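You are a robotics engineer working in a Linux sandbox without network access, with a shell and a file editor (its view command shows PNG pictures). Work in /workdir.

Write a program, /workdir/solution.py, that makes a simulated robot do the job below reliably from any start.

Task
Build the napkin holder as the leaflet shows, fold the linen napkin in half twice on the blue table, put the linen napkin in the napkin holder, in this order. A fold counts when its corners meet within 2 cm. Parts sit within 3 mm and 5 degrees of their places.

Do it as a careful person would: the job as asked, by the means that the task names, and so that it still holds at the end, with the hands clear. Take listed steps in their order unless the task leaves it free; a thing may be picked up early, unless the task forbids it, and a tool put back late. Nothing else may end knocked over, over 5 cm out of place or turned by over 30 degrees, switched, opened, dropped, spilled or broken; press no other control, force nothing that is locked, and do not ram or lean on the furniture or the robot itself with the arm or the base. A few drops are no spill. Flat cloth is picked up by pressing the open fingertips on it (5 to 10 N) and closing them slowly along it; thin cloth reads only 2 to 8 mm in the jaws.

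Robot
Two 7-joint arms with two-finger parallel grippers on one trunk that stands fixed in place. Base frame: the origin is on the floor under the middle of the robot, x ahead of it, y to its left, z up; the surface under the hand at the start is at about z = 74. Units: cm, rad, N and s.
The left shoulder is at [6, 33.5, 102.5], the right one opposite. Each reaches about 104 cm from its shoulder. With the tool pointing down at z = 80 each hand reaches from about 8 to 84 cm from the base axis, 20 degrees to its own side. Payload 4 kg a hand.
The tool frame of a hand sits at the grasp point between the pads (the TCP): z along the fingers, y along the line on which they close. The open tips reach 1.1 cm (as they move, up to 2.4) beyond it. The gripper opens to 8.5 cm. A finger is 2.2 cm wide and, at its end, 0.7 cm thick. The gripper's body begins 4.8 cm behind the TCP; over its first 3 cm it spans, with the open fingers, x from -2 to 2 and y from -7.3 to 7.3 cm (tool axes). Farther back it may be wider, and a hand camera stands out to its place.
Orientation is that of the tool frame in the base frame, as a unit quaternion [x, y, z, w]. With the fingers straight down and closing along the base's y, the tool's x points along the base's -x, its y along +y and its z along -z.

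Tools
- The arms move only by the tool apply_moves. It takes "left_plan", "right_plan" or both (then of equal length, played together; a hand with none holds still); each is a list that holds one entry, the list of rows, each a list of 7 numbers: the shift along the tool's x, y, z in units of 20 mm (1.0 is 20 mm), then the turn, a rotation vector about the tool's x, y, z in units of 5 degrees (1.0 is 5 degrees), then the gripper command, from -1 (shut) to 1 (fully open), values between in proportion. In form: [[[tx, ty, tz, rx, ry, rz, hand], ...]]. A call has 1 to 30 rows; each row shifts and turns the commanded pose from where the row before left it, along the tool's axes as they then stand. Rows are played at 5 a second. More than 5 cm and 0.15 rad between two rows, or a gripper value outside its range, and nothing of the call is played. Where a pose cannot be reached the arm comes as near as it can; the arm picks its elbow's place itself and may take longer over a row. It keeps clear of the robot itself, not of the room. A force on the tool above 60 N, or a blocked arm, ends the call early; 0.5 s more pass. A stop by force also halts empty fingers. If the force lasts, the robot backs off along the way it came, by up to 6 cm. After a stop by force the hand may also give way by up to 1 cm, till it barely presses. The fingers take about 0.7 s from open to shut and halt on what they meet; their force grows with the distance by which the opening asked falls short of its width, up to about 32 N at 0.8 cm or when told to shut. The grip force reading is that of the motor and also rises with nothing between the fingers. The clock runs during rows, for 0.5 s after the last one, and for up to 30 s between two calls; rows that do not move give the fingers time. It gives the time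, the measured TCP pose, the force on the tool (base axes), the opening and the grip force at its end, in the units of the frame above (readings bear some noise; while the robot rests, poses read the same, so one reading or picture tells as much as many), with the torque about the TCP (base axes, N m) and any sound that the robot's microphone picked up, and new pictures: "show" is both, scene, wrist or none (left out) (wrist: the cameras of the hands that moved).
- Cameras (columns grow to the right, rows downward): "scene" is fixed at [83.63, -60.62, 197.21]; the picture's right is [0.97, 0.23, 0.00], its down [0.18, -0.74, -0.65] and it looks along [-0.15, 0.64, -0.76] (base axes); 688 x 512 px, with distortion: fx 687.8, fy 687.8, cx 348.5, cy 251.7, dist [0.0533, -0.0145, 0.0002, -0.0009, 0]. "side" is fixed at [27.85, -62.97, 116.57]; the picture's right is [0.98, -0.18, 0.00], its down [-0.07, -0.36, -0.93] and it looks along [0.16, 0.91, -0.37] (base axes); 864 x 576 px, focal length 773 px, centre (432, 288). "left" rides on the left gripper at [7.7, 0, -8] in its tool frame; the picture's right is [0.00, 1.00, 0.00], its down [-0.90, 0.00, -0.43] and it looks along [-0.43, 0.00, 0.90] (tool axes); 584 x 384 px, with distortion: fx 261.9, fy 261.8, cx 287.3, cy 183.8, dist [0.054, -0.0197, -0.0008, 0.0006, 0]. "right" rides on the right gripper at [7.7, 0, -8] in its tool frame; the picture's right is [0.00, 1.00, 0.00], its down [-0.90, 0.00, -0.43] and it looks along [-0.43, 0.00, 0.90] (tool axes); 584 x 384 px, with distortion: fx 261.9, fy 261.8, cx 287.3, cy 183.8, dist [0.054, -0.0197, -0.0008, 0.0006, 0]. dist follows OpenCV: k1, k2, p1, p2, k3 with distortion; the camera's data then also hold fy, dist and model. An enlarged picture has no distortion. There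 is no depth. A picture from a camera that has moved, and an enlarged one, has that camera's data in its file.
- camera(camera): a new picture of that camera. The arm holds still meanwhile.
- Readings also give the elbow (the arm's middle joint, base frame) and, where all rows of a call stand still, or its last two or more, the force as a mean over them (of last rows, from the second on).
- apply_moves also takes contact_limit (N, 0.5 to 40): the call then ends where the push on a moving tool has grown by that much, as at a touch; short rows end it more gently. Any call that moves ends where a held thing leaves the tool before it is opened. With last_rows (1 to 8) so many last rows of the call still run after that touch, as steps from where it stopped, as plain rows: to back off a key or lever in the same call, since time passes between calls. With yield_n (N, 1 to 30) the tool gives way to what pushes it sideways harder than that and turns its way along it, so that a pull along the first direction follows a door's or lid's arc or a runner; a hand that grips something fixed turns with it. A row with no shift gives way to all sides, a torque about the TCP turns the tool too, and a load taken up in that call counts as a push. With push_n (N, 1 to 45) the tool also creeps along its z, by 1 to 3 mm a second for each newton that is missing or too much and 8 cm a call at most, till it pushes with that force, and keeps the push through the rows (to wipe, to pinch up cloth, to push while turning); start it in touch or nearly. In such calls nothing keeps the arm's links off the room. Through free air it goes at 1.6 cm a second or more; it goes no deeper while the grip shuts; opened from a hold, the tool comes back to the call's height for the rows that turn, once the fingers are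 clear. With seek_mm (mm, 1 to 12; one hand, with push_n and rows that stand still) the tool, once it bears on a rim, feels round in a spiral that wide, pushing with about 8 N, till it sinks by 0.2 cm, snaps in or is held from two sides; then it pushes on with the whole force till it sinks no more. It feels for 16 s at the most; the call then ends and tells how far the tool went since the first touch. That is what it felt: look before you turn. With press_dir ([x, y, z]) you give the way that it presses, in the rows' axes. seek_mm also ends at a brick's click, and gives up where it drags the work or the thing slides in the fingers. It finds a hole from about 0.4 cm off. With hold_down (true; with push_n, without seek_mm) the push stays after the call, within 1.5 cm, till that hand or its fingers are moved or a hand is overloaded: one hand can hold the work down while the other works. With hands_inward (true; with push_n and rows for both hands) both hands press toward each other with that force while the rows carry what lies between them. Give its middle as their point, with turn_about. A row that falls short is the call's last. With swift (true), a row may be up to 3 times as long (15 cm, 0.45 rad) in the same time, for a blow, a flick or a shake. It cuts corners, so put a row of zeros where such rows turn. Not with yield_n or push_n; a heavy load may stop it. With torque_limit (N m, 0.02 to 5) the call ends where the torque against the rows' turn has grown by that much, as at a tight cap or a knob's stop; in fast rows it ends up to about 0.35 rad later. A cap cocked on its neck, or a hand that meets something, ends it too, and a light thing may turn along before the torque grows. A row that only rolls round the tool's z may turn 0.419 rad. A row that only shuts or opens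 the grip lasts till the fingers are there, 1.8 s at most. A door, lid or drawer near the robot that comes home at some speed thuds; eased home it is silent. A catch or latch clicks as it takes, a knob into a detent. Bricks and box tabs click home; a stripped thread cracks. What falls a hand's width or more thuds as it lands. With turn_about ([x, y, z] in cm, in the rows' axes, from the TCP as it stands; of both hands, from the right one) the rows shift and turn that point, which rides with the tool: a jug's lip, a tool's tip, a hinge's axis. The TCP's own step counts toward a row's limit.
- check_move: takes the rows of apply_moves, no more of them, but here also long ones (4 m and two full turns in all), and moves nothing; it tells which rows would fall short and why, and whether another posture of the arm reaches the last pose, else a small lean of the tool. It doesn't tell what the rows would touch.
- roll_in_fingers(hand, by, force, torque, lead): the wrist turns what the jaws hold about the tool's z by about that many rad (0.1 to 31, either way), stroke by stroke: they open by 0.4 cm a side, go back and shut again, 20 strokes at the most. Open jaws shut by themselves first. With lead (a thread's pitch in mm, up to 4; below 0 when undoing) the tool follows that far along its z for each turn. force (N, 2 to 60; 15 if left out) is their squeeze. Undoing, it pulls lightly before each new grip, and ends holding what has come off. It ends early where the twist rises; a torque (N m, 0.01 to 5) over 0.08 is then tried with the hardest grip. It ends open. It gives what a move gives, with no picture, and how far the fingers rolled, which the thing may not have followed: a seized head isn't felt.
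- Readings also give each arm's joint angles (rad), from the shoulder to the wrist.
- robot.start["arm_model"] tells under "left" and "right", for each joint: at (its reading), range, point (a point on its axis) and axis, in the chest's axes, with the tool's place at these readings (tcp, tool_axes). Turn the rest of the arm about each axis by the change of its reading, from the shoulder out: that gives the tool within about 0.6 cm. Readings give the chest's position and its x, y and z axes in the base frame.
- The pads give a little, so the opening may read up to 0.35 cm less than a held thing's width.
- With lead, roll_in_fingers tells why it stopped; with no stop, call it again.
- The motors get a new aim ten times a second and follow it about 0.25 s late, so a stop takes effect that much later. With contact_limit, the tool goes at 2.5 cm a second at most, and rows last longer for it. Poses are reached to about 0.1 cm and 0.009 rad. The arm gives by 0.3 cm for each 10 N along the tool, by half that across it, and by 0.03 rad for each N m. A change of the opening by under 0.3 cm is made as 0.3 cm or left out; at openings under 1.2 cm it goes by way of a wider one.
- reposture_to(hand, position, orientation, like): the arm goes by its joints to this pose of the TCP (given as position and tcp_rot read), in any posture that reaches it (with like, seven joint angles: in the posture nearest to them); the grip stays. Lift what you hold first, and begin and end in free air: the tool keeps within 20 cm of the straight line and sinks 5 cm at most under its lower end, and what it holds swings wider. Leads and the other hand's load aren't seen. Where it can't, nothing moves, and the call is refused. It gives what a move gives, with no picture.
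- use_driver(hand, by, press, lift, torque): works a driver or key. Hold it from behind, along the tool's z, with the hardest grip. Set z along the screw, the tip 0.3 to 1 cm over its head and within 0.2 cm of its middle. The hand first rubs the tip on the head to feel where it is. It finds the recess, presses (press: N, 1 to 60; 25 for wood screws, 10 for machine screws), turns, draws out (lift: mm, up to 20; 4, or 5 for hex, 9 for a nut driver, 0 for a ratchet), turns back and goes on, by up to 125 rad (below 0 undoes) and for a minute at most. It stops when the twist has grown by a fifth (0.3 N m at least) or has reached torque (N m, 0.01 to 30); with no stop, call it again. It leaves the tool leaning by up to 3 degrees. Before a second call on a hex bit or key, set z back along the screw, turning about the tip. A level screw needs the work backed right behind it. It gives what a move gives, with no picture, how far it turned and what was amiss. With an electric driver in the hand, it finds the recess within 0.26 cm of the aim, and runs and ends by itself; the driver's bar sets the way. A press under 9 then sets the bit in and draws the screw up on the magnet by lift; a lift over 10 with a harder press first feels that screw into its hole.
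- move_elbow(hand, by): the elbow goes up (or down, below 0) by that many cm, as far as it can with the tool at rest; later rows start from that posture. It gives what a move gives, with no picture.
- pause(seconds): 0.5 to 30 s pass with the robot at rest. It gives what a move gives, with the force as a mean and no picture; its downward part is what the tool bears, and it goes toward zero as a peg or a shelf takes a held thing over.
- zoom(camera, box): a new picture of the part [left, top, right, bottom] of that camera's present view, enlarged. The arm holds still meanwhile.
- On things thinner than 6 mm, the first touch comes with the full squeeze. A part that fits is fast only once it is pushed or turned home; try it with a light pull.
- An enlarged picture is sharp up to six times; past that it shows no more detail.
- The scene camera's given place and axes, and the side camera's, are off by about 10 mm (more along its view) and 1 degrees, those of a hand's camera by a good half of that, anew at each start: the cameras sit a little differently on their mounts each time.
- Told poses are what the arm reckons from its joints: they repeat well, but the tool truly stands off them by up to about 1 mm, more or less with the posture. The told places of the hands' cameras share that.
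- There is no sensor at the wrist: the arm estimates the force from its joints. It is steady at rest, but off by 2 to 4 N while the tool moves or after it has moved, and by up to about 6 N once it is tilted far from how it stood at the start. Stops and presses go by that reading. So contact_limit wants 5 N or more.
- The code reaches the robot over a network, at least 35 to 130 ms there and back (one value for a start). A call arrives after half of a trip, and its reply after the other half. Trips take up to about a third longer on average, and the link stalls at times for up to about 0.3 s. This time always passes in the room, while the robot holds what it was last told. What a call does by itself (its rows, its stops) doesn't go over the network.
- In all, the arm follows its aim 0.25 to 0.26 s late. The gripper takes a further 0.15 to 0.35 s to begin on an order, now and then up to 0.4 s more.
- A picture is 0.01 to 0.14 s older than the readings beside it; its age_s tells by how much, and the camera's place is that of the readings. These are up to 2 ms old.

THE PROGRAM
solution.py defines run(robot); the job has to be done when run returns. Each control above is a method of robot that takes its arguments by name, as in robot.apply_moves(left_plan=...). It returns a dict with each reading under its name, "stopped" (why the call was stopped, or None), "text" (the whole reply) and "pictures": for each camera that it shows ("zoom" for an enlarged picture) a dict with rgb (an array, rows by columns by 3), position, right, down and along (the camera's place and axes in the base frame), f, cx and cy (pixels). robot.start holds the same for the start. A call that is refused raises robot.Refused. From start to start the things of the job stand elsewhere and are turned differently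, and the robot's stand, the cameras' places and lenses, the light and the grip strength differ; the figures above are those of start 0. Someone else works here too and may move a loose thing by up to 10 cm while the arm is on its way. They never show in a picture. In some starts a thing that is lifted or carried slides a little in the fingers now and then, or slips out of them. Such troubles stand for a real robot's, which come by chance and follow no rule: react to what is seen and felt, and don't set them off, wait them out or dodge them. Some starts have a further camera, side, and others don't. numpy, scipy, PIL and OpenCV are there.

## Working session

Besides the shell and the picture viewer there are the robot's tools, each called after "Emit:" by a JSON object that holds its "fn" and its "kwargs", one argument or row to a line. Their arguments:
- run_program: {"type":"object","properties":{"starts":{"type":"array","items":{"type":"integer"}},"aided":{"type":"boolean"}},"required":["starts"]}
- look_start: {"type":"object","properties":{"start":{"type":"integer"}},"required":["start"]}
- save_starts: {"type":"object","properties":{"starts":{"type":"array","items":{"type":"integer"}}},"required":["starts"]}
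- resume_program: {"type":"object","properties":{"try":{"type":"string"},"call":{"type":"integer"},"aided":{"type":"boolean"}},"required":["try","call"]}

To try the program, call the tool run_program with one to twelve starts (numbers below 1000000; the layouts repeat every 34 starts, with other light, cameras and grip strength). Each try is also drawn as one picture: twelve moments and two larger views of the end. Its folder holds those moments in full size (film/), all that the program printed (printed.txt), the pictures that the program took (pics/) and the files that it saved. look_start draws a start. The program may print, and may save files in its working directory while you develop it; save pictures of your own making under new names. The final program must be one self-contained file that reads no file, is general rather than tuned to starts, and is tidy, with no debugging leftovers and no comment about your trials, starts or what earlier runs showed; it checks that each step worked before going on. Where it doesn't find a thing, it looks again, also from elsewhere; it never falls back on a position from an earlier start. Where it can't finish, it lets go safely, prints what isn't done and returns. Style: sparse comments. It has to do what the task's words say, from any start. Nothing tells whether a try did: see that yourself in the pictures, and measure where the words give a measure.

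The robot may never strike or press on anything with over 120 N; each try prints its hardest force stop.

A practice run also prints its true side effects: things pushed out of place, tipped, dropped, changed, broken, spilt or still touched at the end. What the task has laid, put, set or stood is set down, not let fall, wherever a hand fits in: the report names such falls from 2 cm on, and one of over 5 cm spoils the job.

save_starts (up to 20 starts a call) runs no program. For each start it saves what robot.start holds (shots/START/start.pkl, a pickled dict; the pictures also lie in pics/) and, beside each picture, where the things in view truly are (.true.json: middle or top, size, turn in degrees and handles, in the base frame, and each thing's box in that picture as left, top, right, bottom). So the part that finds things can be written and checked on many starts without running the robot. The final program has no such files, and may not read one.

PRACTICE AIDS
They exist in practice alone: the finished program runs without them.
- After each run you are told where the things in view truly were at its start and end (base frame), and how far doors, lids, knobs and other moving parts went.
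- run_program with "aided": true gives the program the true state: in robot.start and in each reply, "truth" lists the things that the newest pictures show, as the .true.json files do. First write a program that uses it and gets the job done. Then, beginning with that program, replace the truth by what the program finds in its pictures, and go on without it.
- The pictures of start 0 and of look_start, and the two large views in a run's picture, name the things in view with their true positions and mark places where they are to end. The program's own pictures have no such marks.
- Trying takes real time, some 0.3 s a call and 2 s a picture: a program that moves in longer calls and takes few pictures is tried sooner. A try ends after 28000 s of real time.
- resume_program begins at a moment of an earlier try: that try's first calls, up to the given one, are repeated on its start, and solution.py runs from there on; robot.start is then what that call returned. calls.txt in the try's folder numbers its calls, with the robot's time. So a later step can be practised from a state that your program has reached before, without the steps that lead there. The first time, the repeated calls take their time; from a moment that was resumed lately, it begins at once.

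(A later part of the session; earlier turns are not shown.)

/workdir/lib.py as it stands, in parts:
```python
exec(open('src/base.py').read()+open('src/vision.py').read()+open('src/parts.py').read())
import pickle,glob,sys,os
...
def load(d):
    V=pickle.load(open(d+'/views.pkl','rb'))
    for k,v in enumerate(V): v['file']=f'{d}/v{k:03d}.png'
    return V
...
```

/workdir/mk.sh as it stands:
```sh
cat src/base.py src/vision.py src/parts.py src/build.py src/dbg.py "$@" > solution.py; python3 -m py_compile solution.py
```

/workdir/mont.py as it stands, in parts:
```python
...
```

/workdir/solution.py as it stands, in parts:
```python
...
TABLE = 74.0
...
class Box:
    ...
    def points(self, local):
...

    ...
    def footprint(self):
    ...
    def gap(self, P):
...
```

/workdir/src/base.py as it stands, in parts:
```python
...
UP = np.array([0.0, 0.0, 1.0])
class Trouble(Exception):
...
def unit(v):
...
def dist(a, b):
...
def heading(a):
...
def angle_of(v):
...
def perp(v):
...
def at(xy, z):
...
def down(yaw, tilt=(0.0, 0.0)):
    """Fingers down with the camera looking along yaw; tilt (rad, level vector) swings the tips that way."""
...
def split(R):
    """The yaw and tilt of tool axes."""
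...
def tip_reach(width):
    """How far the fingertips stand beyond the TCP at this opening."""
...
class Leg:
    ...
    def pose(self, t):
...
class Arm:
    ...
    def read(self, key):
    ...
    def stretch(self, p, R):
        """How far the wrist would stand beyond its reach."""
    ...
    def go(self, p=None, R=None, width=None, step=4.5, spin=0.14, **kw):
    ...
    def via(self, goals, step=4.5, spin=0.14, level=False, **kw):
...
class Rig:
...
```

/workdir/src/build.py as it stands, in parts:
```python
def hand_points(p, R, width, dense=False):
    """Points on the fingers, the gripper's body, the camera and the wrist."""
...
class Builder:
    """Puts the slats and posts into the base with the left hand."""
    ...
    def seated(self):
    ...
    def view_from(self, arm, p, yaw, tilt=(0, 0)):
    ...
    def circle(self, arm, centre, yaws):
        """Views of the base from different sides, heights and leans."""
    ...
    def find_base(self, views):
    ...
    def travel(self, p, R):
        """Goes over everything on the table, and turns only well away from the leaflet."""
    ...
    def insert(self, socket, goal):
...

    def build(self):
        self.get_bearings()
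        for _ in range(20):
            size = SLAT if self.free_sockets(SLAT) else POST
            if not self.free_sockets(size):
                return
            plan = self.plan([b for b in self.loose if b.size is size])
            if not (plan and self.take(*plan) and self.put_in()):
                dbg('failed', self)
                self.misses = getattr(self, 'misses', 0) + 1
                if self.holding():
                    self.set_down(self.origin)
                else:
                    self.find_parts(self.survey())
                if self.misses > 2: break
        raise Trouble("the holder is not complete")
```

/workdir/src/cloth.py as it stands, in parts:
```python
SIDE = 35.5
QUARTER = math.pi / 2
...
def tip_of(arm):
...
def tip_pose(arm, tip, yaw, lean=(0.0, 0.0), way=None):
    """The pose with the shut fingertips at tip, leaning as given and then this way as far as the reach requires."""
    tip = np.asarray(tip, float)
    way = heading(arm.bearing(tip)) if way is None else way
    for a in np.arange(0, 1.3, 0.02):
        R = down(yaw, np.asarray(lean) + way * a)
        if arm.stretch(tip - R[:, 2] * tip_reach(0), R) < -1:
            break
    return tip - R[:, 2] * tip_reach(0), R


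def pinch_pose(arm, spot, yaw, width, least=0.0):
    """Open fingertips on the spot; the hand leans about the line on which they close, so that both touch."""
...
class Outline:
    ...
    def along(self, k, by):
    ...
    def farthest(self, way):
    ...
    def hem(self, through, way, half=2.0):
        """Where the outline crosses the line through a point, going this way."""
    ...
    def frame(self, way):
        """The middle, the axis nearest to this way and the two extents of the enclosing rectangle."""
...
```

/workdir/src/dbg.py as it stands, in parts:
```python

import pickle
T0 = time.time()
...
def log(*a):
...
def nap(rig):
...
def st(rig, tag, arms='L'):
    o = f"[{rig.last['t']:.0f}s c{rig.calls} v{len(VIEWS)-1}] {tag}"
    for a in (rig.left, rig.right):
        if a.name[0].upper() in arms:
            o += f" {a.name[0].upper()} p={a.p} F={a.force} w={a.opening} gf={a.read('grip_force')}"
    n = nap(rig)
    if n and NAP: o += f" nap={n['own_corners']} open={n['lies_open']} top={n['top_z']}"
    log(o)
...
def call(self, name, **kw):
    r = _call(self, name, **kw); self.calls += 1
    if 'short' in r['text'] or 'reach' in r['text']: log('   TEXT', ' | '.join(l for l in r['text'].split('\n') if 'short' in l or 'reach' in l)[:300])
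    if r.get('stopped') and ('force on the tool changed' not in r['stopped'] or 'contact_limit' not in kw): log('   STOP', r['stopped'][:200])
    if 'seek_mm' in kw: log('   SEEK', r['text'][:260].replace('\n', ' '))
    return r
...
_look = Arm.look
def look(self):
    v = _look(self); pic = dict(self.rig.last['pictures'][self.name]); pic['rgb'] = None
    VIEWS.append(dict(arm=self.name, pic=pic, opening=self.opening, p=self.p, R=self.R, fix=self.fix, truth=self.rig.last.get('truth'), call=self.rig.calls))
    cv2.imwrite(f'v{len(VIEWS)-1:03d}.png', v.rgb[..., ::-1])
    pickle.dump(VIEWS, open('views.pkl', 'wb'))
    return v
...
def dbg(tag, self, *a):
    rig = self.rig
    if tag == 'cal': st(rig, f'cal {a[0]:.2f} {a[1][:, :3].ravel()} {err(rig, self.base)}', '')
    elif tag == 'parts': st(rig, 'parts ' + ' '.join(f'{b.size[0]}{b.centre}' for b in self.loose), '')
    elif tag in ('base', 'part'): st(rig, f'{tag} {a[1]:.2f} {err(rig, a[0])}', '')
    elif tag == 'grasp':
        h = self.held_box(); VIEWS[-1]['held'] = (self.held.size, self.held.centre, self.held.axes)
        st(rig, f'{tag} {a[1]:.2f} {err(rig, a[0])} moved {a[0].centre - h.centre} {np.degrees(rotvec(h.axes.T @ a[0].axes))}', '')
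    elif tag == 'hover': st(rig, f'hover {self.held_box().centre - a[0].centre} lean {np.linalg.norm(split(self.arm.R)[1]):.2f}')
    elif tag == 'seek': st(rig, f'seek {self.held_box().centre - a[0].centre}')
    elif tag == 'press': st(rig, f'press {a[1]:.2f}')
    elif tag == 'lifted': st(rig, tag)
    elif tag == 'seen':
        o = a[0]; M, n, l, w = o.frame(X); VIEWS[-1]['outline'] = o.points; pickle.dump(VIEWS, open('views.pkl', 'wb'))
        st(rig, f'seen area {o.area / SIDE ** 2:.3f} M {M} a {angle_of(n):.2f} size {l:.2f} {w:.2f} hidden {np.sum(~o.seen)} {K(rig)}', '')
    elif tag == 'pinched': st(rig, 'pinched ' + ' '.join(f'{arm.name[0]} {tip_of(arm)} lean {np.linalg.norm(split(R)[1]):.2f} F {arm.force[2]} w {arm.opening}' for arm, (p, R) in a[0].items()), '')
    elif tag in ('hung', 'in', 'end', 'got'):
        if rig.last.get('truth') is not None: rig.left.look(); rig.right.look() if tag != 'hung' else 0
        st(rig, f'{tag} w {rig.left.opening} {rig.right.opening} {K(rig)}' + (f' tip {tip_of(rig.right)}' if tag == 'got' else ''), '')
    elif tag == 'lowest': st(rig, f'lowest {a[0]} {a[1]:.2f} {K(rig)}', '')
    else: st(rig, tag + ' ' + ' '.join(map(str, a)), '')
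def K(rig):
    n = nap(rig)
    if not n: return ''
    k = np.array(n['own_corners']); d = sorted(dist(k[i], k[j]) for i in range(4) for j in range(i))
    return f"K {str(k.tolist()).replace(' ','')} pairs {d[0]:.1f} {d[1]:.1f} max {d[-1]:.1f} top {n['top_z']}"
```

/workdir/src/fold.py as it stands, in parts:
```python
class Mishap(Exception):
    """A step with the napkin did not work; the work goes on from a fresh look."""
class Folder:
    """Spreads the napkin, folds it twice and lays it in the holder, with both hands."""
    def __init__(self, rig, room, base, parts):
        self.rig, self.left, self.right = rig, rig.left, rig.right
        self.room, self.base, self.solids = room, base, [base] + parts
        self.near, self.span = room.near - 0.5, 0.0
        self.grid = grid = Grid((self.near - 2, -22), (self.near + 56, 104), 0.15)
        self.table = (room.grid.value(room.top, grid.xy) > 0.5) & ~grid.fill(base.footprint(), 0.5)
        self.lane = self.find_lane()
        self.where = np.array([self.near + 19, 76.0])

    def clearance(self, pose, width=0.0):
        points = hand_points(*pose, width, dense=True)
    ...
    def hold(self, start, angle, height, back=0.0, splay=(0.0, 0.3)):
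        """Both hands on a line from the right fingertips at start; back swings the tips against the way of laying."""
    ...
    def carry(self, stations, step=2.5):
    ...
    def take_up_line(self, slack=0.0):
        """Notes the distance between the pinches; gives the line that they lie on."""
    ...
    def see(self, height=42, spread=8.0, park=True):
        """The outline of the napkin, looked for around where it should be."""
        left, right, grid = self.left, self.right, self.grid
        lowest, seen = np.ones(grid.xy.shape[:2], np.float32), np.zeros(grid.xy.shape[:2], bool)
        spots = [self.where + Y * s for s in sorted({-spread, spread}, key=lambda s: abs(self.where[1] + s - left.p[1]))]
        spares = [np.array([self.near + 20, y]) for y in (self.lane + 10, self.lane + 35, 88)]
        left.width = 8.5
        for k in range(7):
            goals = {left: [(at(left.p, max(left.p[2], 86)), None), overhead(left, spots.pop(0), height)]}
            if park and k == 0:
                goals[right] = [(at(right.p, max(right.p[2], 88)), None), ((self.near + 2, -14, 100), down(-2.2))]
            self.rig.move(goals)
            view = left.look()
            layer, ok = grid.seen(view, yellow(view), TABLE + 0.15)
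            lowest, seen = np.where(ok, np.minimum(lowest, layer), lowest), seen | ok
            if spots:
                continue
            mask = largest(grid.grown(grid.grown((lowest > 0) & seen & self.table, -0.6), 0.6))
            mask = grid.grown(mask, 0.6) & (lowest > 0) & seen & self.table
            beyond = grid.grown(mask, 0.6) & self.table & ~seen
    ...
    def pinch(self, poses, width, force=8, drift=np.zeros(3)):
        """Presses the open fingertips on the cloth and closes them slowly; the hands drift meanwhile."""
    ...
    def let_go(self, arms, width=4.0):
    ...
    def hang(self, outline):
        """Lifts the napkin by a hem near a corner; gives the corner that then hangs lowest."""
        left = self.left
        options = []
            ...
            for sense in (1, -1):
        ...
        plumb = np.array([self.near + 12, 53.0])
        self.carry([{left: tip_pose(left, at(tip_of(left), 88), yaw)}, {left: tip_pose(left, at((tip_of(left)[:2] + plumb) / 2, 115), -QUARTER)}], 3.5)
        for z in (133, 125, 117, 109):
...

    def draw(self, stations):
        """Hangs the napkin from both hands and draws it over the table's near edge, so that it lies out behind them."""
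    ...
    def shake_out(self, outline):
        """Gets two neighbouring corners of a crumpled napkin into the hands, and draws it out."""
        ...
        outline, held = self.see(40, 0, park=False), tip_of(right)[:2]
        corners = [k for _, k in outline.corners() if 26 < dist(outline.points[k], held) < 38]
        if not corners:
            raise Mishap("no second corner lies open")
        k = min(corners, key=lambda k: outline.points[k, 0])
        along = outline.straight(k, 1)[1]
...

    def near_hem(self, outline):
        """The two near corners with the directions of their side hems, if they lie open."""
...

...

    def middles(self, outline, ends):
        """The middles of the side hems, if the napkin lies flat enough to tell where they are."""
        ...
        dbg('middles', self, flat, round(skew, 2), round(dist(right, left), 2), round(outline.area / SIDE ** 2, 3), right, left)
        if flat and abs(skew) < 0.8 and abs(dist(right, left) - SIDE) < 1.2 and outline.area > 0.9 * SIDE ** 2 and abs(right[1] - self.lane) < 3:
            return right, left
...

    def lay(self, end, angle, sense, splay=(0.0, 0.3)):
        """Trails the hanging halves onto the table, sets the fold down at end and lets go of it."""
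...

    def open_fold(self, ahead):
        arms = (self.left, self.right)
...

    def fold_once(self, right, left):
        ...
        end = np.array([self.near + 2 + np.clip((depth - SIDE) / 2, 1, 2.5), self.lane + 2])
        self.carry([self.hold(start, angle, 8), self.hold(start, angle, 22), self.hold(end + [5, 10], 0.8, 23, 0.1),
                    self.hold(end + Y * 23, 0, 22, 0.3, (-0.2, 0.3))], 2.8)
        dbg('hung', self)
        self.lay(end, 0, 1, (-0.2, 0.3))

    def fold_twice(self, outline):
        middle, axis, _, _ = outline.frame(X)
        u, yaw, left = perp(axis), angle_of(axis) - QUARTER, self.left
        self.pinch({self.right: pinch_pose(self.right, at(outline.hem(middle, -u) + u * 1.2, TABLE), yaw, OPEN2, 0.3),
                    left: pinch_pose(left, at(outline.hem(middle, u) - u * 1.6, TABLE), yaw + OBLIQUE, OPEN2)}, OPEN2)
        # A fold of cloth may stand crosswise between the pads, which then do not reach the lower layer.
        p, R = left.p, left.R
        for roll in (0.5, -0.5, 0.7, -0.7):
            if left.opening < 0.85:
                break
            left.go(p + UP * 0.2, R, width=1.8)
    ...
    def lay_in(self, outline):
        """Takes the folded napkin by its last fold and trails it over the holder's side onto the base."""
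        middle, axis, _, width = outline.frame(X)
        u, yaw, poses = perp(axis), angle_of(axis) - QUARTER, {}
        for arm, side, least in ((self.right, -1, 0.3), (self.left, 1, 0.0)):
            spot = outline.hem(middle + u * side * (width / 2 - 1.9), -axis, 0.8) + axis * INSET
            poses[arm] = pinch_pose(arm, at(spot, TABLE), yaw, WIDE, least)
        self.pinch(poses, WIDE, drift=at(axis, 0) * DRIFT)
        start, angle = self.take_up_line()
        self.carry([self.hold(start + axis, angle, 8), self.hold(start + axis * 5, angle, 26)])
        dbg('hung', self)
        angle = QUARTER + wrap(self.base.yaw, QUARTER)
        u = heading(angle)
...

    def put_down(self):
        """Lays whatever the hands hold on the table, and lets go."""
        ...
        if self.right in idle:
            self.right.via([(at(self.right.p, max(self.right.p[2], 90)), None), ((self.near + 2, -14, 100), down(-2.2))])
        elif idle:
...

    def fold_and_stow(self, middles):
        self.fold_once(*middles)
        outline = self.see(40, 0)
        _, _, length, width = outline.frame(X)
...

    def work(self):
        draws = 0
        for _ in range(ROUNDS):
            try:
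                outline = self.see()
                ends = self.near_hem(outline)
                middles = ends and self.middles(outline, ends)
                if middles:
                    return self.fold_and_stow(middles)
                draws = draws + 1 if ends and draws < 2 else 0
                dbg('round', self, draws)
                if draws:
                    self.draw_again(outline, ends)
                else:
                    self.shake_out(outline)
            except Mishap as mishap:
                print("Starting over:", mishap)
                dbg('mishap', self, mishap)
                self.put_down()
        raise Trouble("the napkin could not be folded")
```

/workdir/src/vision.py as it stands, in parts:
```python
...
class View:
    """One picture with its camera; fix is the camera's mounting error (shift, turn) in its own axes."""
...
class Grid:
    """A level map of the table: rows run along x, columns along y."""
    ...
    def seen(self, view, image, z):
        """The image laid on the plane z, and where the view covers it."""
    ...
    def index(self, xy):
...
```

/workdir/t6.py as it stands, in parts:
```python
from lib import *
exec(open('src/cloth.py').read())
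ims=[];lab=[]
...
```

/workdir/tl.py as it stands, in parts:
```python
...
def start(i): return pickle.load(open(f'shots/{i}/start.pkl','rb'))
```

View /workdir/v/a.jpg

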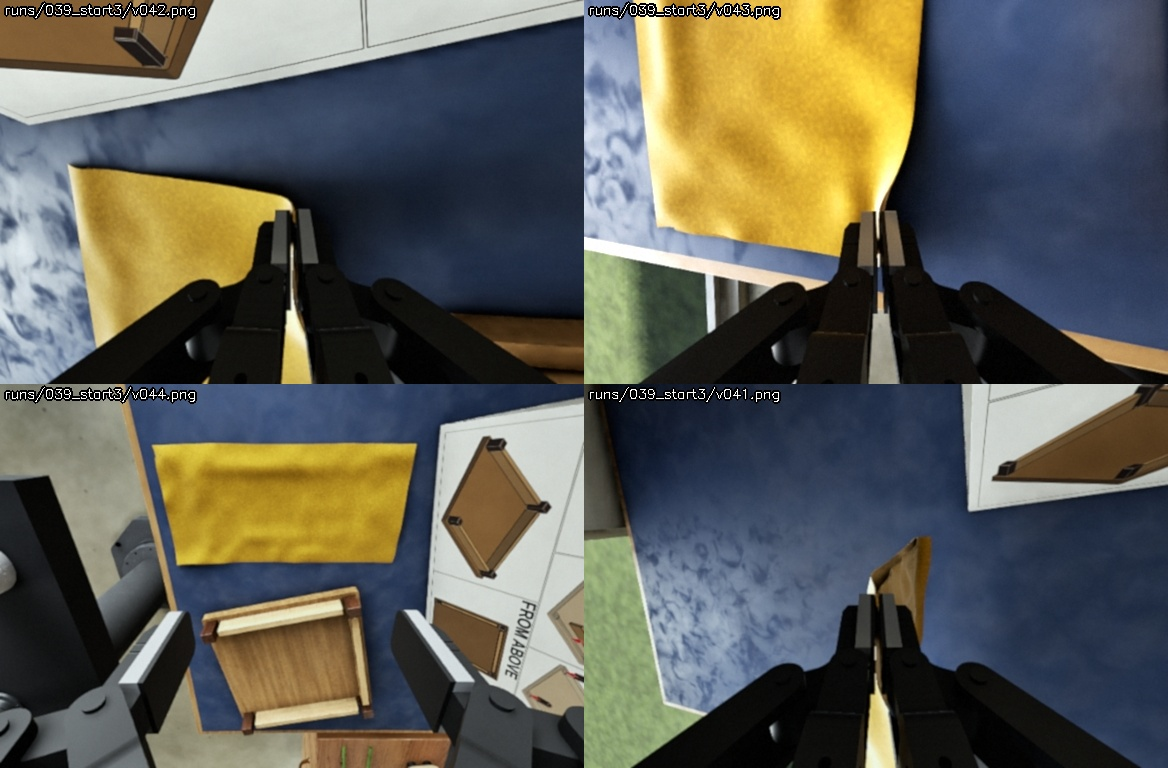

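```bash
cd /workdir; cat t5.py | head -30; python3 t5.py | cut -c1-170; ls shots/0 shots/0/pics; python3 -c "
import json
for t in json.load(open('shots/0/pics/000_scene.true.json')): print(str(t)[:420])
" | head -30
```

```text
import json,glob,numpy as np,math,pickle
for s in range(34):
    T={}
    for f in glob.glob(f'shots/{s}/pics/*.true.json'):
        for t in json.load(open(f))['things']:
            T.setdefault((t['name'],'centre' in t),t)
    tb=T['blue table',False]; h=T['napkin holder',True]; n=T['linen napkin',True]
    near=tb['top'][0]-34; a=math.radians(h['yaw']); c=np.array(h['centre'][:2])
    K=[c+13.9*(i*np.array([math.cos(a),math.sin(a)])+j*np.array([-math.sin(a),math.cos(a)])) for i in(1,-1) for j in (1,-1)]
    K=sorted(K,key=lambda k:-k[1])[:2]
    st=pickle.load(open(f'shots/{s}/start.pkl','rb'))
    print(s,near,'left',tb['top'][1]+59,'hold',h['centre'][:2],h['yaw'],np.round(K).astype(int).tolist(),'nap',n['centre'][:2],'cam',np.round(st['pictures']['scene']['position']).astype(int).tolist(), 'side' in st['pictures'])
0 34.5 left 108.0 hold [56.6, 6.3] -6.0 [[44, 22], [72, 19]] nap [57.0, 71.2] cam [84, -61, 197] True
1 34.5 left 108.0 hold [52.7, 14.7] -83.0 [[65, 30], [37, 27]] nap [60.6, 77.9] cam [2, 3, 148] True
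2 34.5 left 103.0 hold [53.8, 10.1] 178.0 [[40, 24], [68, 24]] nap [48.2, 72.2] cam [6, -31, 216] True
3 34.5 left 108.0 hold [55.9, 12.4] -78.0 [[67, 29], [39, 23]] nap [52.5, 81.9] cam [90, -49, 152] True
4 34.5 left 108.0 hold [55.4, 9.1] -14.0 [[45, 26], [72, 19]] nap [54.1, 79.6] cam [-9, 101, 171] True
5 34.5 left 108.0 hold [55.4, 14.0] -18.0 [[46, 32], [73, 23]] nap [57.4, 77.9] cam [0, -41, 203] True
6 34.5 left 108.0 hold [51.8, 17.3] -84.0 [[64, 33], [37, 30]] nap [55.5, 79.4] cam [75, -33, 176] True
7 34.5 left 113.0 hold [54.8, 13.5] 81.0 [[43, 29], [71, 25]] nap [54.7, 81.0] cam [8, 107, 185] True
8 29.5 left 108.0 hold [45.4, 16.2] -85.0 [[58, 31], [30, 29]] nap [46.9, 74.8] cam [49, -80, 175] True
9 34.5 left 113.0 hold [51.3, 14.3] -86.0 [[64, 29], [36, 27]] nap [53.6, 87.6] cam [89, -35, 214] True
10 29.5 left 108.0 hold [49.3, 13.2] 89.0 [[36, 27], [63, 27]] nap [46.4, 79.3] cam [1, 4, 148] True
11 34.5 left 108.0 hold [54.1, 8.8] -109.0 [[45, 26], [72, 17]] nap [54.7, 76.0] cam [27, -15, 186] True
12 29.5 left 113.0 hold [47.6, 14.2] 84.0 [[35, 29], [63, 27]] nap [53.0, 80.9] cam [59, -23, 183] True
13 34.5 left 108.0 hold [53.9, 18.4] 4.0 [[67, 33], [39, 31]] nap [55.6, 78.3] cam [69, -43, 166] True
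14 29.5 left 113.0 hold [50.4, 13.1] 101.0 [[61, 29], [34, 24]] nap [53.8, 77.5] cam [61, -21, 184] True
15 34.5 left 108.0 hold [53.1, 14.8] 139.0 [[52, 34], [73, 16]] nap [54.7, 76.0] cam [62, -31, 180] True
16 29.5 left 108.0 hold [49.5, 8.9] 158.0 [[42, 27], [68, 17]] nap [50.5, 72.8] cam [25, -41, 213] True
17 29.5 left 113.0 hold [50.9, 13.4] 78.0 [[40, 30], [67, 24]] nap [53.7, 85.9] cam [85, -39, 159] True
18 34.5 left 108.0 hold [53.0, 15.3] -92.0 [[40, 30], [67, 29]] nap [53.3, 77.5] cam [8, 107, 183] True
19 29.5 left 108.0 hold [48.1, 11.2] 50.0 [[46, 31], [68, 13]] nap [48.8, 78.3] cam [-3, -12, 176] True
20 34.5 left 103.0 hold [55.3, 9.0] -80.0 [[67, 25], [39, 20]] nap [55.9, 71.8] cam [88, -88, 166] True
21 34.5 left 103.0 hold [55.7, 10.7] 99.0 [[67, 27], [40, 22]] nap [56.5, 75.2] cam [77, -46, 168] True
22 34.5 left 108.0 hold [55.4, 14.1] -84.0 [[68, 29], [40, 26]] nap [50.9, 81.2] cam [-11, -22, 157] True
23 34.5 left 108.0 hold [53.8, 10.8] -34.0 [[50, 30], [73, 15]] nap [57.5, 76.1] cam [81, -52, 150] True
24 34.5 left 108.0 hold [57.5, 13.7] -97.0 [[45, 29], [73, 26]] nap [53.5, 73.3] cam [70, -32, 178] True
25 34.5 left 108.0 hold [52.5, 7.8] 92.0 [[66, 22], [38, 21]] nap [59.2, 75.6] cam [74, -29, 181] True
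26 34.5 left 103.0 hold [53.8, 7.7] -74.0 [[63, 25], [37, 17]] nap [55.8, 75.1] cam [79, -47, 166] True
27 24.5 left 113.0 hold [43.9, 13.1] -117.0 [[38, 32], [63, 19]] nap [40.6, 84.2] cam [81, -28, 172] True
28 34.5 left 103.0 hold [52.6, 3.4] 85.0 [[40, 18], [68, 16]] nap [54.7, 71.0] cam [87, -28, 183] True
29 29.5 left 108.0 hold [48.6, 16.3] -88.0 [[62, 31], [34, 30]] nap [45.6, 76.0] cam [78, -41, 166] True
30 34.5 left 108.0 hold [55.1, 15.8] -96.0 [[43, 31], [70, 28]] nap [57.6, 80.6] cam [1, 4, 148] True
31 24.5 left 113.0 hold [47.4, 19.9] -88.0 [[61, 34], [33, 33]] nap [44.7, 81.0] cam [74, -33, 169] True
32 34.5 left 108.0 hold [55.1, 9.1] 15.0 [[65, 26], [38, 19]] nap [56.4, 73.7] cam [10, -34, 212] True
33 34.5 left 103.0 hold [53.6, 3.5] 15.0 [[63, 21], [37, 13]] nap [57.6, 72.1] cam [65, -58, 153] True
shots/0:
pics
start.pkl

shots/0/pics:
000_left.json
000_left.png
000_left.true.json
000_right.json
000_right.png
000_right.true.json
000_scene.json
000_scene.png
000_scene.true.json
000_side.json
000_side.png
000_side.true.json
time_s
things
```

```bash
cd /workdir; ls runs/039_start0/film; python3 mont.py v/a.jpg 3 460 runs/039_start0/v033.png runs/039_start0/v034.png runs/039_start0/v035.png runs/039_start0/v036.png $(ls runs/039_start0/film/* | tail -2); sed -n '/BUILT/,$p' runs/039_start25/log.txt | grep -v "round\|lowest"| sed 's/ K \[\[.*pairs/ pairs/' | cut -c1-130 | tail -24; tail -12 runs/039_start0/calls.txt | cut -c1-200
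```

```text
00_0s.png
01_22s.png
02_40s.png
03_66s.png
04_84s.png
05_107s.png
06_127s.png
07_162s.png
08_192s.png
09_237s.png
10_280s.png
11_343s.png
[417s c236 v43] pinched l [40.87 32.78 74.05] lean 0.00 F 7.9 w 0.19
[442s c245 v45] seen area 0.690 M [54.89 38.29] a 0.11 size 32.77 35.10 hidden 0 pairs 16.6 27.5 max 43.5 top 77.4
[453s c249 v45] pinched l [45.46 52.84 74.04] lean 0.00 F 6.6 w 0.19
[484s c266 v50] got w 0.19 0.19 pairs 11.8 12.0 max 42.1 top 126.5 tip [51.37 53.98 90.46]
[502s c272 v51] seen area 0.408 M [61.03 43.38] a 0.00 size 22.74 39.05 hidden 114 pairs 16.9 19.7 max 34.1 top 79.0
[515s c276 v51] pinched l [51.84 52.45 74.04] lean 0.00 F 8.9 w 0.19
[538s c285 v53] seen area 0.398 M [59.19 41.93] a 0.05 size 23.72 38.22 hidden 0 pairs 17.6 17.8 max 37.0 top 76.2
[548s c289 v53] pinched l [57.38 56.04 74.09] lean 0.00 F 8.3 w 0.15
[572s c306 v58] got w 0.15 0.0 pairs 7.3 11.1 max 28.9 top 126.0 tip [53.41 56.03 92.63]
[578s c307 v58] mishap the napkin was not carried as planned
[600s c317 v60] seen area 0.208 M [48.09 53.65] a 0.47 size 17.59 20.37 hidden 0 pairs 8.8 9.0 max 15.7 top 80.1
[613s c321 v60] pinched l [53.41 57.35 74.39] lean 0.00 F 7.4 w 0.23
[646s c338 v65] got w 0.23 0.19 pairs 10.0 13.7 max 22.2 top 127.6 tip [46.41 49.17 97.74]
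[664s c344 v66] seen area 0.335 M [62.58 46.81] a -0.61 size 24.77 23.58 hidden 71 pairs 11.8 19.7 max 29.8 top 79.9
[679s c348 v66] pinched l [48.06 45.36 74.06] lean 0.00 F 7.2 w 0.19
Traceback (most recent call last):
  File "solution.py", line 1334, in run
    f.work()
    ~~~~~~^^
  File "solution.py", line 1320, in work
    raise Trouble("the napkin could not be folded")
<run_path>.Trouble: the napkin could not be folded

DONE Fri Dec 25 14:01:16 2026
185 309.6 s apply_moves
186 311.2 s apply_moves
187 318.9 s apply_moves
188 322.9 s apply_moves
189 326.5 s apply_moves
190 331.7 s apply_moves
191 333.8 s apply_moves
192 335.8 s apply_moves
193 340.0 s apply_moves
194 340.1 s camera
195 342.6 s apply_moves
196 342.7 s camera
```

View /workdir/v/a.jpg

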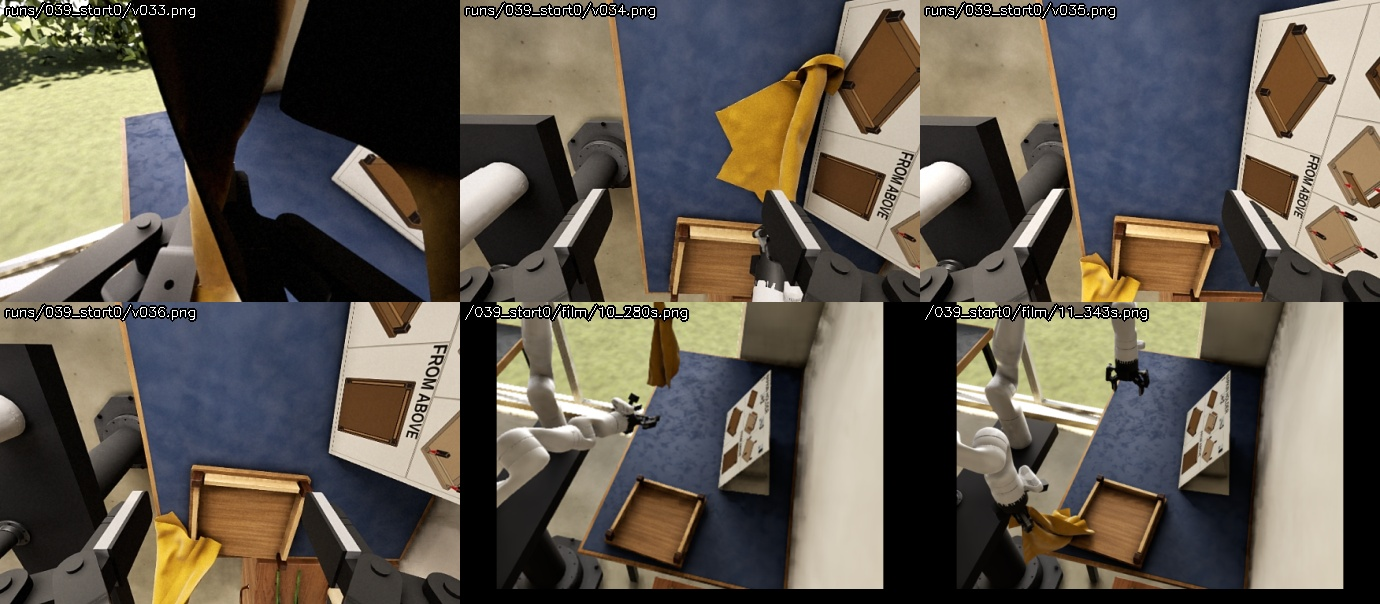

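```bash
cd /workdir; cat > seen.py <<'E'
import sys,pickle,re,cv2,numpy as np
sys.path.insert(0,'.')
exec(open('src/base.py').read()+open('src/vision.py').read())
# usage: seen.py out cols run:start[:v,v..] ...
tiles=[]
for spec in sys.argv[3:]:
    p=spec.split(':'); d=f'runs/{p[0]}_start{p[1]}'
    V=pickle.load(open(d+'/views.pkl','rb'))
    ks=[int(k) for k in p[2].split(',')] if len(p)>2 else [k for k,v in enumerate(V) if 'outline' in v]
    for k in ks:
        v=V[k]; pic=dict(v['pic']); pic['rgb']=cv2.imread(f'{d}/v{k:03d}.png')[...,::-1]
        view=View(pic,v['fix'],v['opening']); c=v['outline'].mean(0) if 'outline' in v else np.array([55,45])
        g=Grid(c-25,c+25,0.25); im=g.seen(view,np.ascontiguousarray(view.rgb[...,::-1]),74.2)[0].copy()
        for t in v['truth'] or []:
            if t['name']=='linen napkin' and 'own_corners' in t:
                for n,q in enumerate(t['own_corners']):
                    i,j=g.index(q); cv2.circle(im,(int(j),int(i)),3,[(0,0,255),(0,255,0),(255,0,255),(255,255,0)][n],-1)
        im=np.ascontiguousarray(im[::-1,::-1]); cv2.putText(im,f'{p[1]} v{k}',(2,12),0,0.45,(255,255,255),1); tiles.append(im[:200,:200])
n=int(sys.argv[2]); tiles+=[np.zeros_like(tiles[0])]*(-len(tiles)%n)
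cv2.imwrite(sys.argv[1],np.vstack([np.hstack(tiles[i:i+n]) for i in range(0,len(tiles),n)]))
E
python3 seen.py v/a.jpg 8 039:25:34,36,41,43,45,51,53,66 039:13:39,41,47,49,56,58 039:15:35,37,42,44,49,51 039:33:35,37,43,45 039:20:35,37 039:3:35,38 039:16:43,45 2>&1 | tail -3; grep seen runs/039_start25/log.txt | cut -c1-40
```

```text
[245s c165 v29] seen area 0.237 M [56.94
[308s c192 v35] seen area 0.485 M [64.2 
[347s c205 v37] seen area 0.455 M [58.92
[402s c232 v43] seen area 0.744 M [56.88
[442s c245 v45] seen area 0.690 M [54.89
[502s c272 v51] seen area 0.408 M [61.03
[538s c285 v53] seen area 0.398 M [59.19
[600s c317 v60] seen area 0.208 M [48.09
[664s c344 v66] seen area 0.335 M [62.58
```

View /workdir/v/a.jpg

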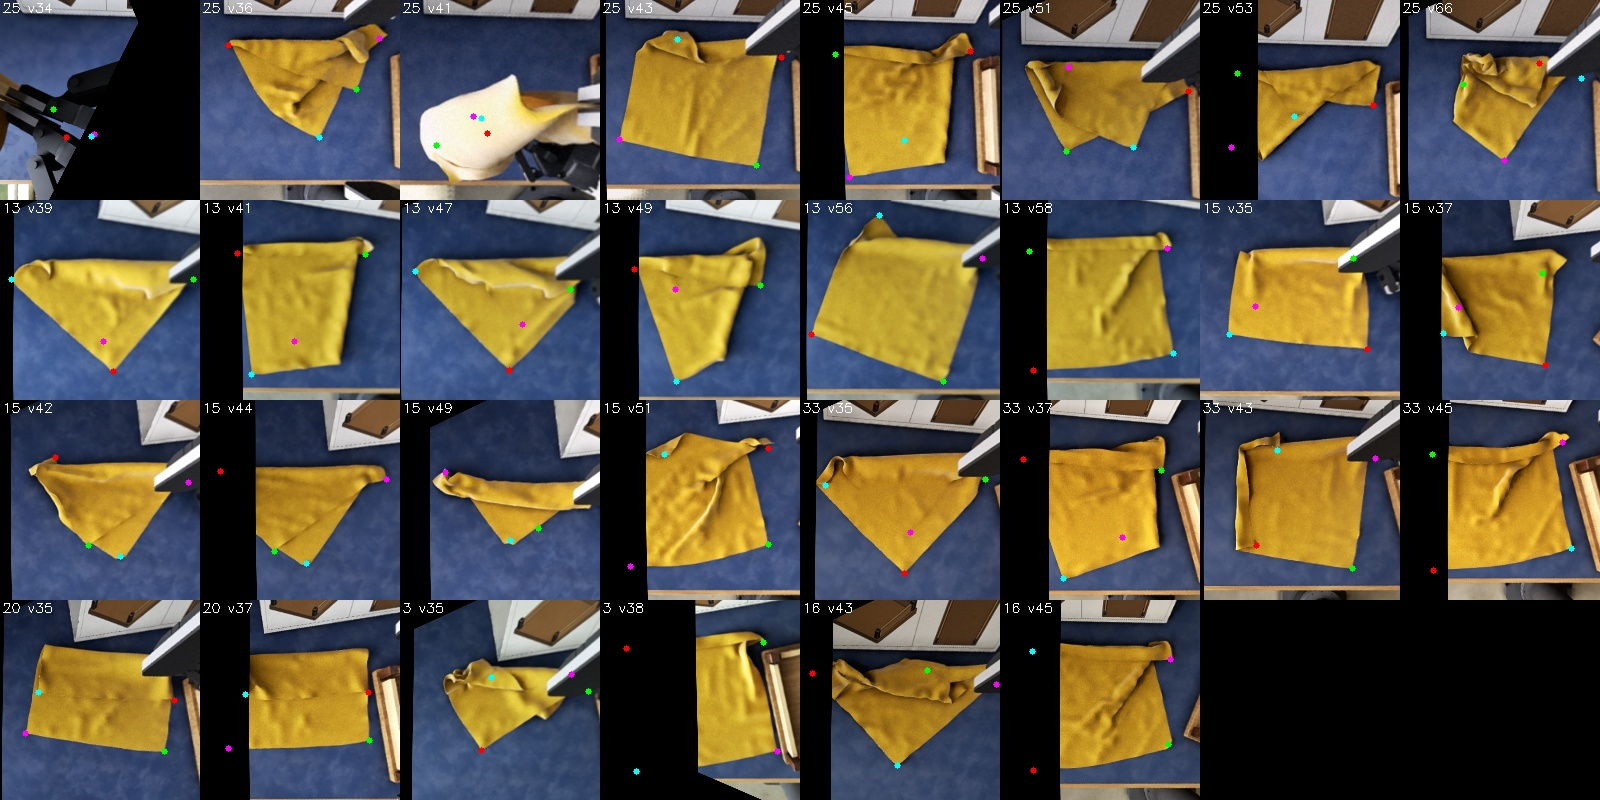

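```bash
cd /workdir; python3 - <<'E'
import re
def sub(f,a,b,n=1):
    s=open(f).read(); assert s.count(a)>=1,(f,a); open(f,'w').write(s.replace(a,b) if n==0 else s.replace(a,b,n))
sub('src/base.py','''    def look(self):''','''    def bend(self, p, R):
        """How far the wrist would be bent, with the elbow up."""
        d = p - 31 * R[:, 2] - self.shoulder
        length = np.linalg.norm(d)
        rise = math.asin(d[2] / length) - math.acos(np.clip((length ** 2 - 782) / (62.9 * length), -1, 1))
        return math.acos(at(unit(d[:2]) * math.cos(rise), math.sin(rise)) @ R[:, 2])

    def look(self):''')
sub('src/cloth.py','''        if arm.stretch(tip - R[:, 2] * tip_reach(0), R) < -1:
            break
    return tip - R[:, 2] * tip_reach(0), R''','''        p = tip - R[:, 2] * tip_reach(0)
        if arm.stretch(p, R) < -1 and arm.bend(p, R) < 1.9:
            break
    return p, R''')
sub('src/build.py','''    def build(self):''','''    def make_room(self):
        """Slides the holder towards the table's right edge, so that the right hand can work beside it."""
        arm, corners = self.arm, self.base.footprint()
        shift = min(corners[:, 1].max() - 18, corners[:, 1].min() - self.room.right - 0.8)
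        if shift < 1.5:
            return
        R = down(-math.pi / 2)
        start = p = at((self.base.centre[0], corners[:, 1].max() + 3.5), TABLE + 0.6 + tip_reach(8.5))
        while self.base.gap(hand_points(p, R, 8.5)).min() > 0.1 and p[1] > self.base.centre[1]:
            p = p - (0, 0.1, 0)
        arm.width = 8.5
        self.travel(start + UP * 8, R)
        arm.go(start, R, step=2)
        arm.go(p - (0, shift, 0), R, step=0.8)
        dbg('pushed', self, shift, arm.force)
        arm.via([(arm.p + (0, 1.5, 0), R), (arm.p + (0, 1.5, 12), R)])
        for yaw in (-1.6, -2.6, -0.9):
            if self.find_base([self.view_from(arm, at(self.base.centre[:2] - (0, shift), 102), yaw)]):
                return
        raise Trouble("the holder was not found again")

    def build(self):''')
f='src/fold.py'
sub(f,'''((self.near + 2, -14, 100), down(-2.2))]
            self.rig''','''self.parked]
            self.rig''')
sub(f,'''((self.near + 2, -14, 100), down(-2.2))])''','''self.parked])''')
sub(f,'''        self.where = np.array([self.near + 19, 76.0])
''','''        self.where = np.array([self.near + 19, 76.0])
        self.parked = at(base.centre[:2] - (5, 5), 100), down(-2.2)
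''')
sub(f,'''{left: tip_pose(left, at((tip_of(left)[:2] + plumb) / 2, 115), -QUARTER)}], 3.5)''','''{left: tip_pose(left, at((tip_of(left)[:2] + plumb) / 2, 112), -QUARTER)},
                    {left: tip_pose(left, at(plumb, 122), -QUARTER)}], 3.5)''')
sub(f,'''        corners = [k for _, k in outline.corners() if 26 < dist(outline.points[k], held) < 38]
        if not corners:
            raise Mishap("no second corner lies open")
''','''        corners = [k for _, k in outline.corners() if 27 < dist(outline.points[k], held) < 38 and outline.points[k, 0] < held[0] - 9]
        ends = self.near_ends(outline)
        if not corners or ends and dist(*outline.points[ends]) > 30 and outline.points[ends, 0].max() < held[0] - 9:
            return self.let_go([right])
''')
s=open(f).read()
a=s.index('    def near_hem'); b=s.index('    def middles')
s=s[:a]+'''    def near_ends(self, outline):
        """The two near corners of the outline, if both hands can take them."""
        ends = [outline.farthest(-X - 0.8 * Y), outline.farthest(-X + 0.8 * Y)]
        right, left = outline.points[ends]
        if 15 < dist(right, left) < 44 and left[1] - right[1] > 12 and outline.seen[ends].all():
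            poses = self.end_pinches(outline, ends)
            if all(self.clearance(pose, 3.8) > 0.3 and arm.stretch(*pose) < 0 and -pose[1][2, 2] > 0.65 for arm, pose in poses.items()):
                return ends
        return None

    def end_pinches(self, outline, ends):
        u, poses = unit(np.diff(outline.points[ends], axis=0)[0]), {}
        for arm, k in zip((self.right, self.left), ends):
            inward = unit(unit(outline.along(k, 3) - outline.points[k]) + unit(outline.along(k, -3) - outline.points[k]) + outline.inward(k))
            spot = outline.points[k] + inward * 1.5 - perp(u) * 0.7
            poses[arm] = pinch_pose(arm, at(spot, TABLE), QUARTER + np.clip(angle_of(u) - QUARTER, -0.5, 0.5) - math.pi, 3.8)
        return poses

    def draw_again(self, outline, ends):
        self.pinch(self.end_pinches(outline, ends), 3.8)
        start, angle = self.take_up_line()
        self.span = max(self.span, min(self.span + 2, SIDE - 2.8))
        self.draw([self.hold(start + X * 2, angle, 12), self.hold(np.array([self.near + 10, self.lane + 1]), QUARTER, 30)])
        self.let_go([self.left, self.right])

'''+s[b:]
a=s.index('    def lay(self'); b=s.index('    def open_fold')
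s=s[:a]+'''    def lay(self, end, angle, sense, splay=(0.0, 0.3), run=26):
        """Trails the hanging halves onto the table, sets the fold down at end and lets go of it."""
        back = perp(heading(angle)) * sense
        # A shallow touchdown keeps the hems from turning under.
        path = (run, 21), (run - 0.5, 17.4), (13, 13.6), (7, 7), (0, 1.6)
        self.carry([self.hold(end + back * d, angle, h, 0.3 * sense, splay) for d, h in path], 2)
        dbg('in', self)
        self.open_fold(-at(back, 0))
        self.where = end + heading(angle) * self.span / 2 + back * 7

'''+s[b:]
s=s.replace('''        self.carry([self.hold(start, angle, 8), self.hold(start, angle, 22), self.hold(end + [5, 10], 0.8, 23, 0.1),
                    self.hold(end + Y * 23, 0, 22, 0.3, (-0.2, 0.3))], 2.8)
        dbg('hung', self)
        self.lay(end, 0, 1, (-0.2, 0.3))''','''        run = min(27, math.sqrt(100 ** 2 - (end[0] - 6) ** 2) - 33.5 - end[1])
        self.carry([self.hold(start, angle, 8), self.hold(start, angle, 22), self.hold(end + [5, 10], 0.8, 23, 0.1),
                    self.hold(end + Y * run, 0, 22, 0.3, (-0.2, 0.3))], 2.8)
        dbg('hung', self)
        self.lay(end, 0, 1, (-0.2, 0.3), run)''')
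s=s.replace('''        dbg('hung', self)
        self.lay(end, QUARTER, -1)
''','''        dbg('hung', self)
        if EDGE:
            self.edge_lay(end[1])
        else:
            self.lay(end, QUARTER, -1)

    def edge_lay(self, y):
        path = (-3, 20), (-3, 12.5), (4, 10), (13, 6), (20, 1.6)
        self.carry([self.hold(np.array([self.near + dx, y]), QUARTER, h, 0.3) for dx, h in path], 2.2)
        dbg('in', self)
        self.open_fold(at(X, 0))
        self.where = np.array([self.near + 13, y + self.span / 2])
''')
s=s.replace('''        middle, axis, _, width = outline.frame(X)
        u, yaw, poses = perp(axis), angle_of(axis) - QUARTER, {}
        for arm, side, least in ((self.right, -1, 0.3), (self.left, 1, 0.0)):
            spot = outline.hem(middle + u * side * (width / 2 - 1.9), -axis, 0.8) + axis * INSET
            poses[arm] = pinch_pose(arm, at(spot, TABLE), yaw, WIDE, least)
        self.pinch(poses, WIDE, drift=at(axis, 0) * DRIFT)
        start, angle = self.take_up_line()
        self.carry([self.hold(start + axis, angle, 8), self.hold(start + axis * 5, angle, 26)])
        dbg('hung', self)
''','''        middle, axis, _, width = outline.frame(X)
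        u, yaw, poses, inward = perp(axis), angle_of(axis) - QUARTER, {}, -axis if EDGE else axis
        for arm, side, least in ((self.right, -1, 0.3), (self.left, 1, 0.0)):
            spot = outline.hem(middle + u * side * (width / 2 - 1.9), -inward, 0.8) + inward * INSET
            poses[arm] = pinch_pose(arm, at(spot, TABLE), yaw, WIDE, least)
        self.pinch(poses, WIDE, drift=at(inward, 0) * DRIFT)
        start, angle = self.take_up_line()
        self.carry([self.hold(start + inward, angle, 8), self.hold(start + inward * 5, angle, 26)])
        dbg('hung', self)
''')
a=s.index('    def work')
s=s[:a]+'''    def work(self):
        draws = 0
        for _ in range(ROUNDS):
            try:
                outline = self.see()
                ends = self.near_ends(outline) if outline.area > 0.42 * SIDE ** 2 else None
                middles = ends and self.middles(outline, ends)
                if middles:
                    return self.fold_and_stow(middles)
                draws = draws + 1 if ends and draws < 4 else 0
                dbg('round', self, draws)
                if draws:
                    self.draw_again(outline, ends)
                else:
                    self.shake_out(outline)
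            except Mishap as mishap:
                print("Starting over:", mishap)
                dbg('mishap', self, mishap)
                self.put_down()
        raise Trouble("the napkin could not be folded")
'''
s=s.replace('''and abs(dist(right, left) - SIDE) < 1.2 and''','''and abs(dist(right, left) - SIDE) < 1.2 and dist(*outline.points[ends]) > SIDE - 2 and''')
s=s.replace('''    def fold_and_stow(self, middles):
''','''    def fold_and_stow(self, middles):
        dbg('flat', self)
''')
open(f,'w').write(s)

f='src/dbg.py'
sub(f,"""if 'short' in l or 'reach' in l)[:300])""","""if 'short' in l or 'reach' in l)[:300], self.left.q, self.right.q, self.left.p, self.right.p, [x.name+':'+str(x.lineno) for x in traceback.extract_stack()[-6:-2]])""")
sub(f,"import pickle","import pickle, traceback\nORDER = []")
sub(f,"""    elif tag == 'lowest':""","""    elif tag == 'flat':
        n = nap(rig)
        if n:
            k = np.array(n['own_corners'])[:, :2]; ORDER[:] = [int(np.argmax(k @ w)) for w in ((-1, -1), (1, -1), (1, 1), (-1, 1))]
    elif tag == 'mishap': ORDER[:] = []; st(rig, f'mishap {a[0]} w {rig.left.opening} {rig.right.opening}', '')
    elif tag == 'lowest':""")
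sub(f,"""    return f"K {str""","""    if ORDER:
        k = k[ORDER]
        if d[-1] > 20: return f"F1 near {(k[0] - k[1]).round(1)} far {(k[3] - k[2]).round(1)} z {k[:, 2]}"
        c = (k - k.mean(0)).round(1)
        return f"F2 max {d[-1]:.1f} x {c[:, 0]} y {c[:, 1]} z {k[:, 2]} top {n['top_z']}"
    return f"K {str""")
E
cat > exp.py <<'E'
import traceback,os
ROUNDS=9
def ticket(tag):
    for k in range(100):
        try: os.mkdir(f'/tmp/ticket_{tag}_{k}'); return k
        except OSError: pass
    return 0
def run(robot):
    global OBLIQUE,INSET,WIDE,DRIFT,OPEN2,EDGE
    rig=Rig(robot); k=ticket('040')
    OPEN2,OBLIQUE,INSET,WIDE,DRIFT,EDGE=5,0.2,1.6,4.6,2.3,k%2
    log('variant',k,EDGE,time.ctime())
    b=Builder(rig)
    try:
        b.build()
        log('BUILT',len(b.filled),rig.calls,time.ctime())
        b.make_room()
        f=Folder(rig,b.room,b.base,b.seated()); log('lane',f.lane,f.near)
        f.work()
    except Exception: log(traceback.format_exc())
    log('DONE',time.ctime())
E
sh mk.sh src/cloth.py src/fold.py exp.py; python3 -c "import solution" ; rm -f log.txt; grep -c . solution.py
```

```text
1200
```

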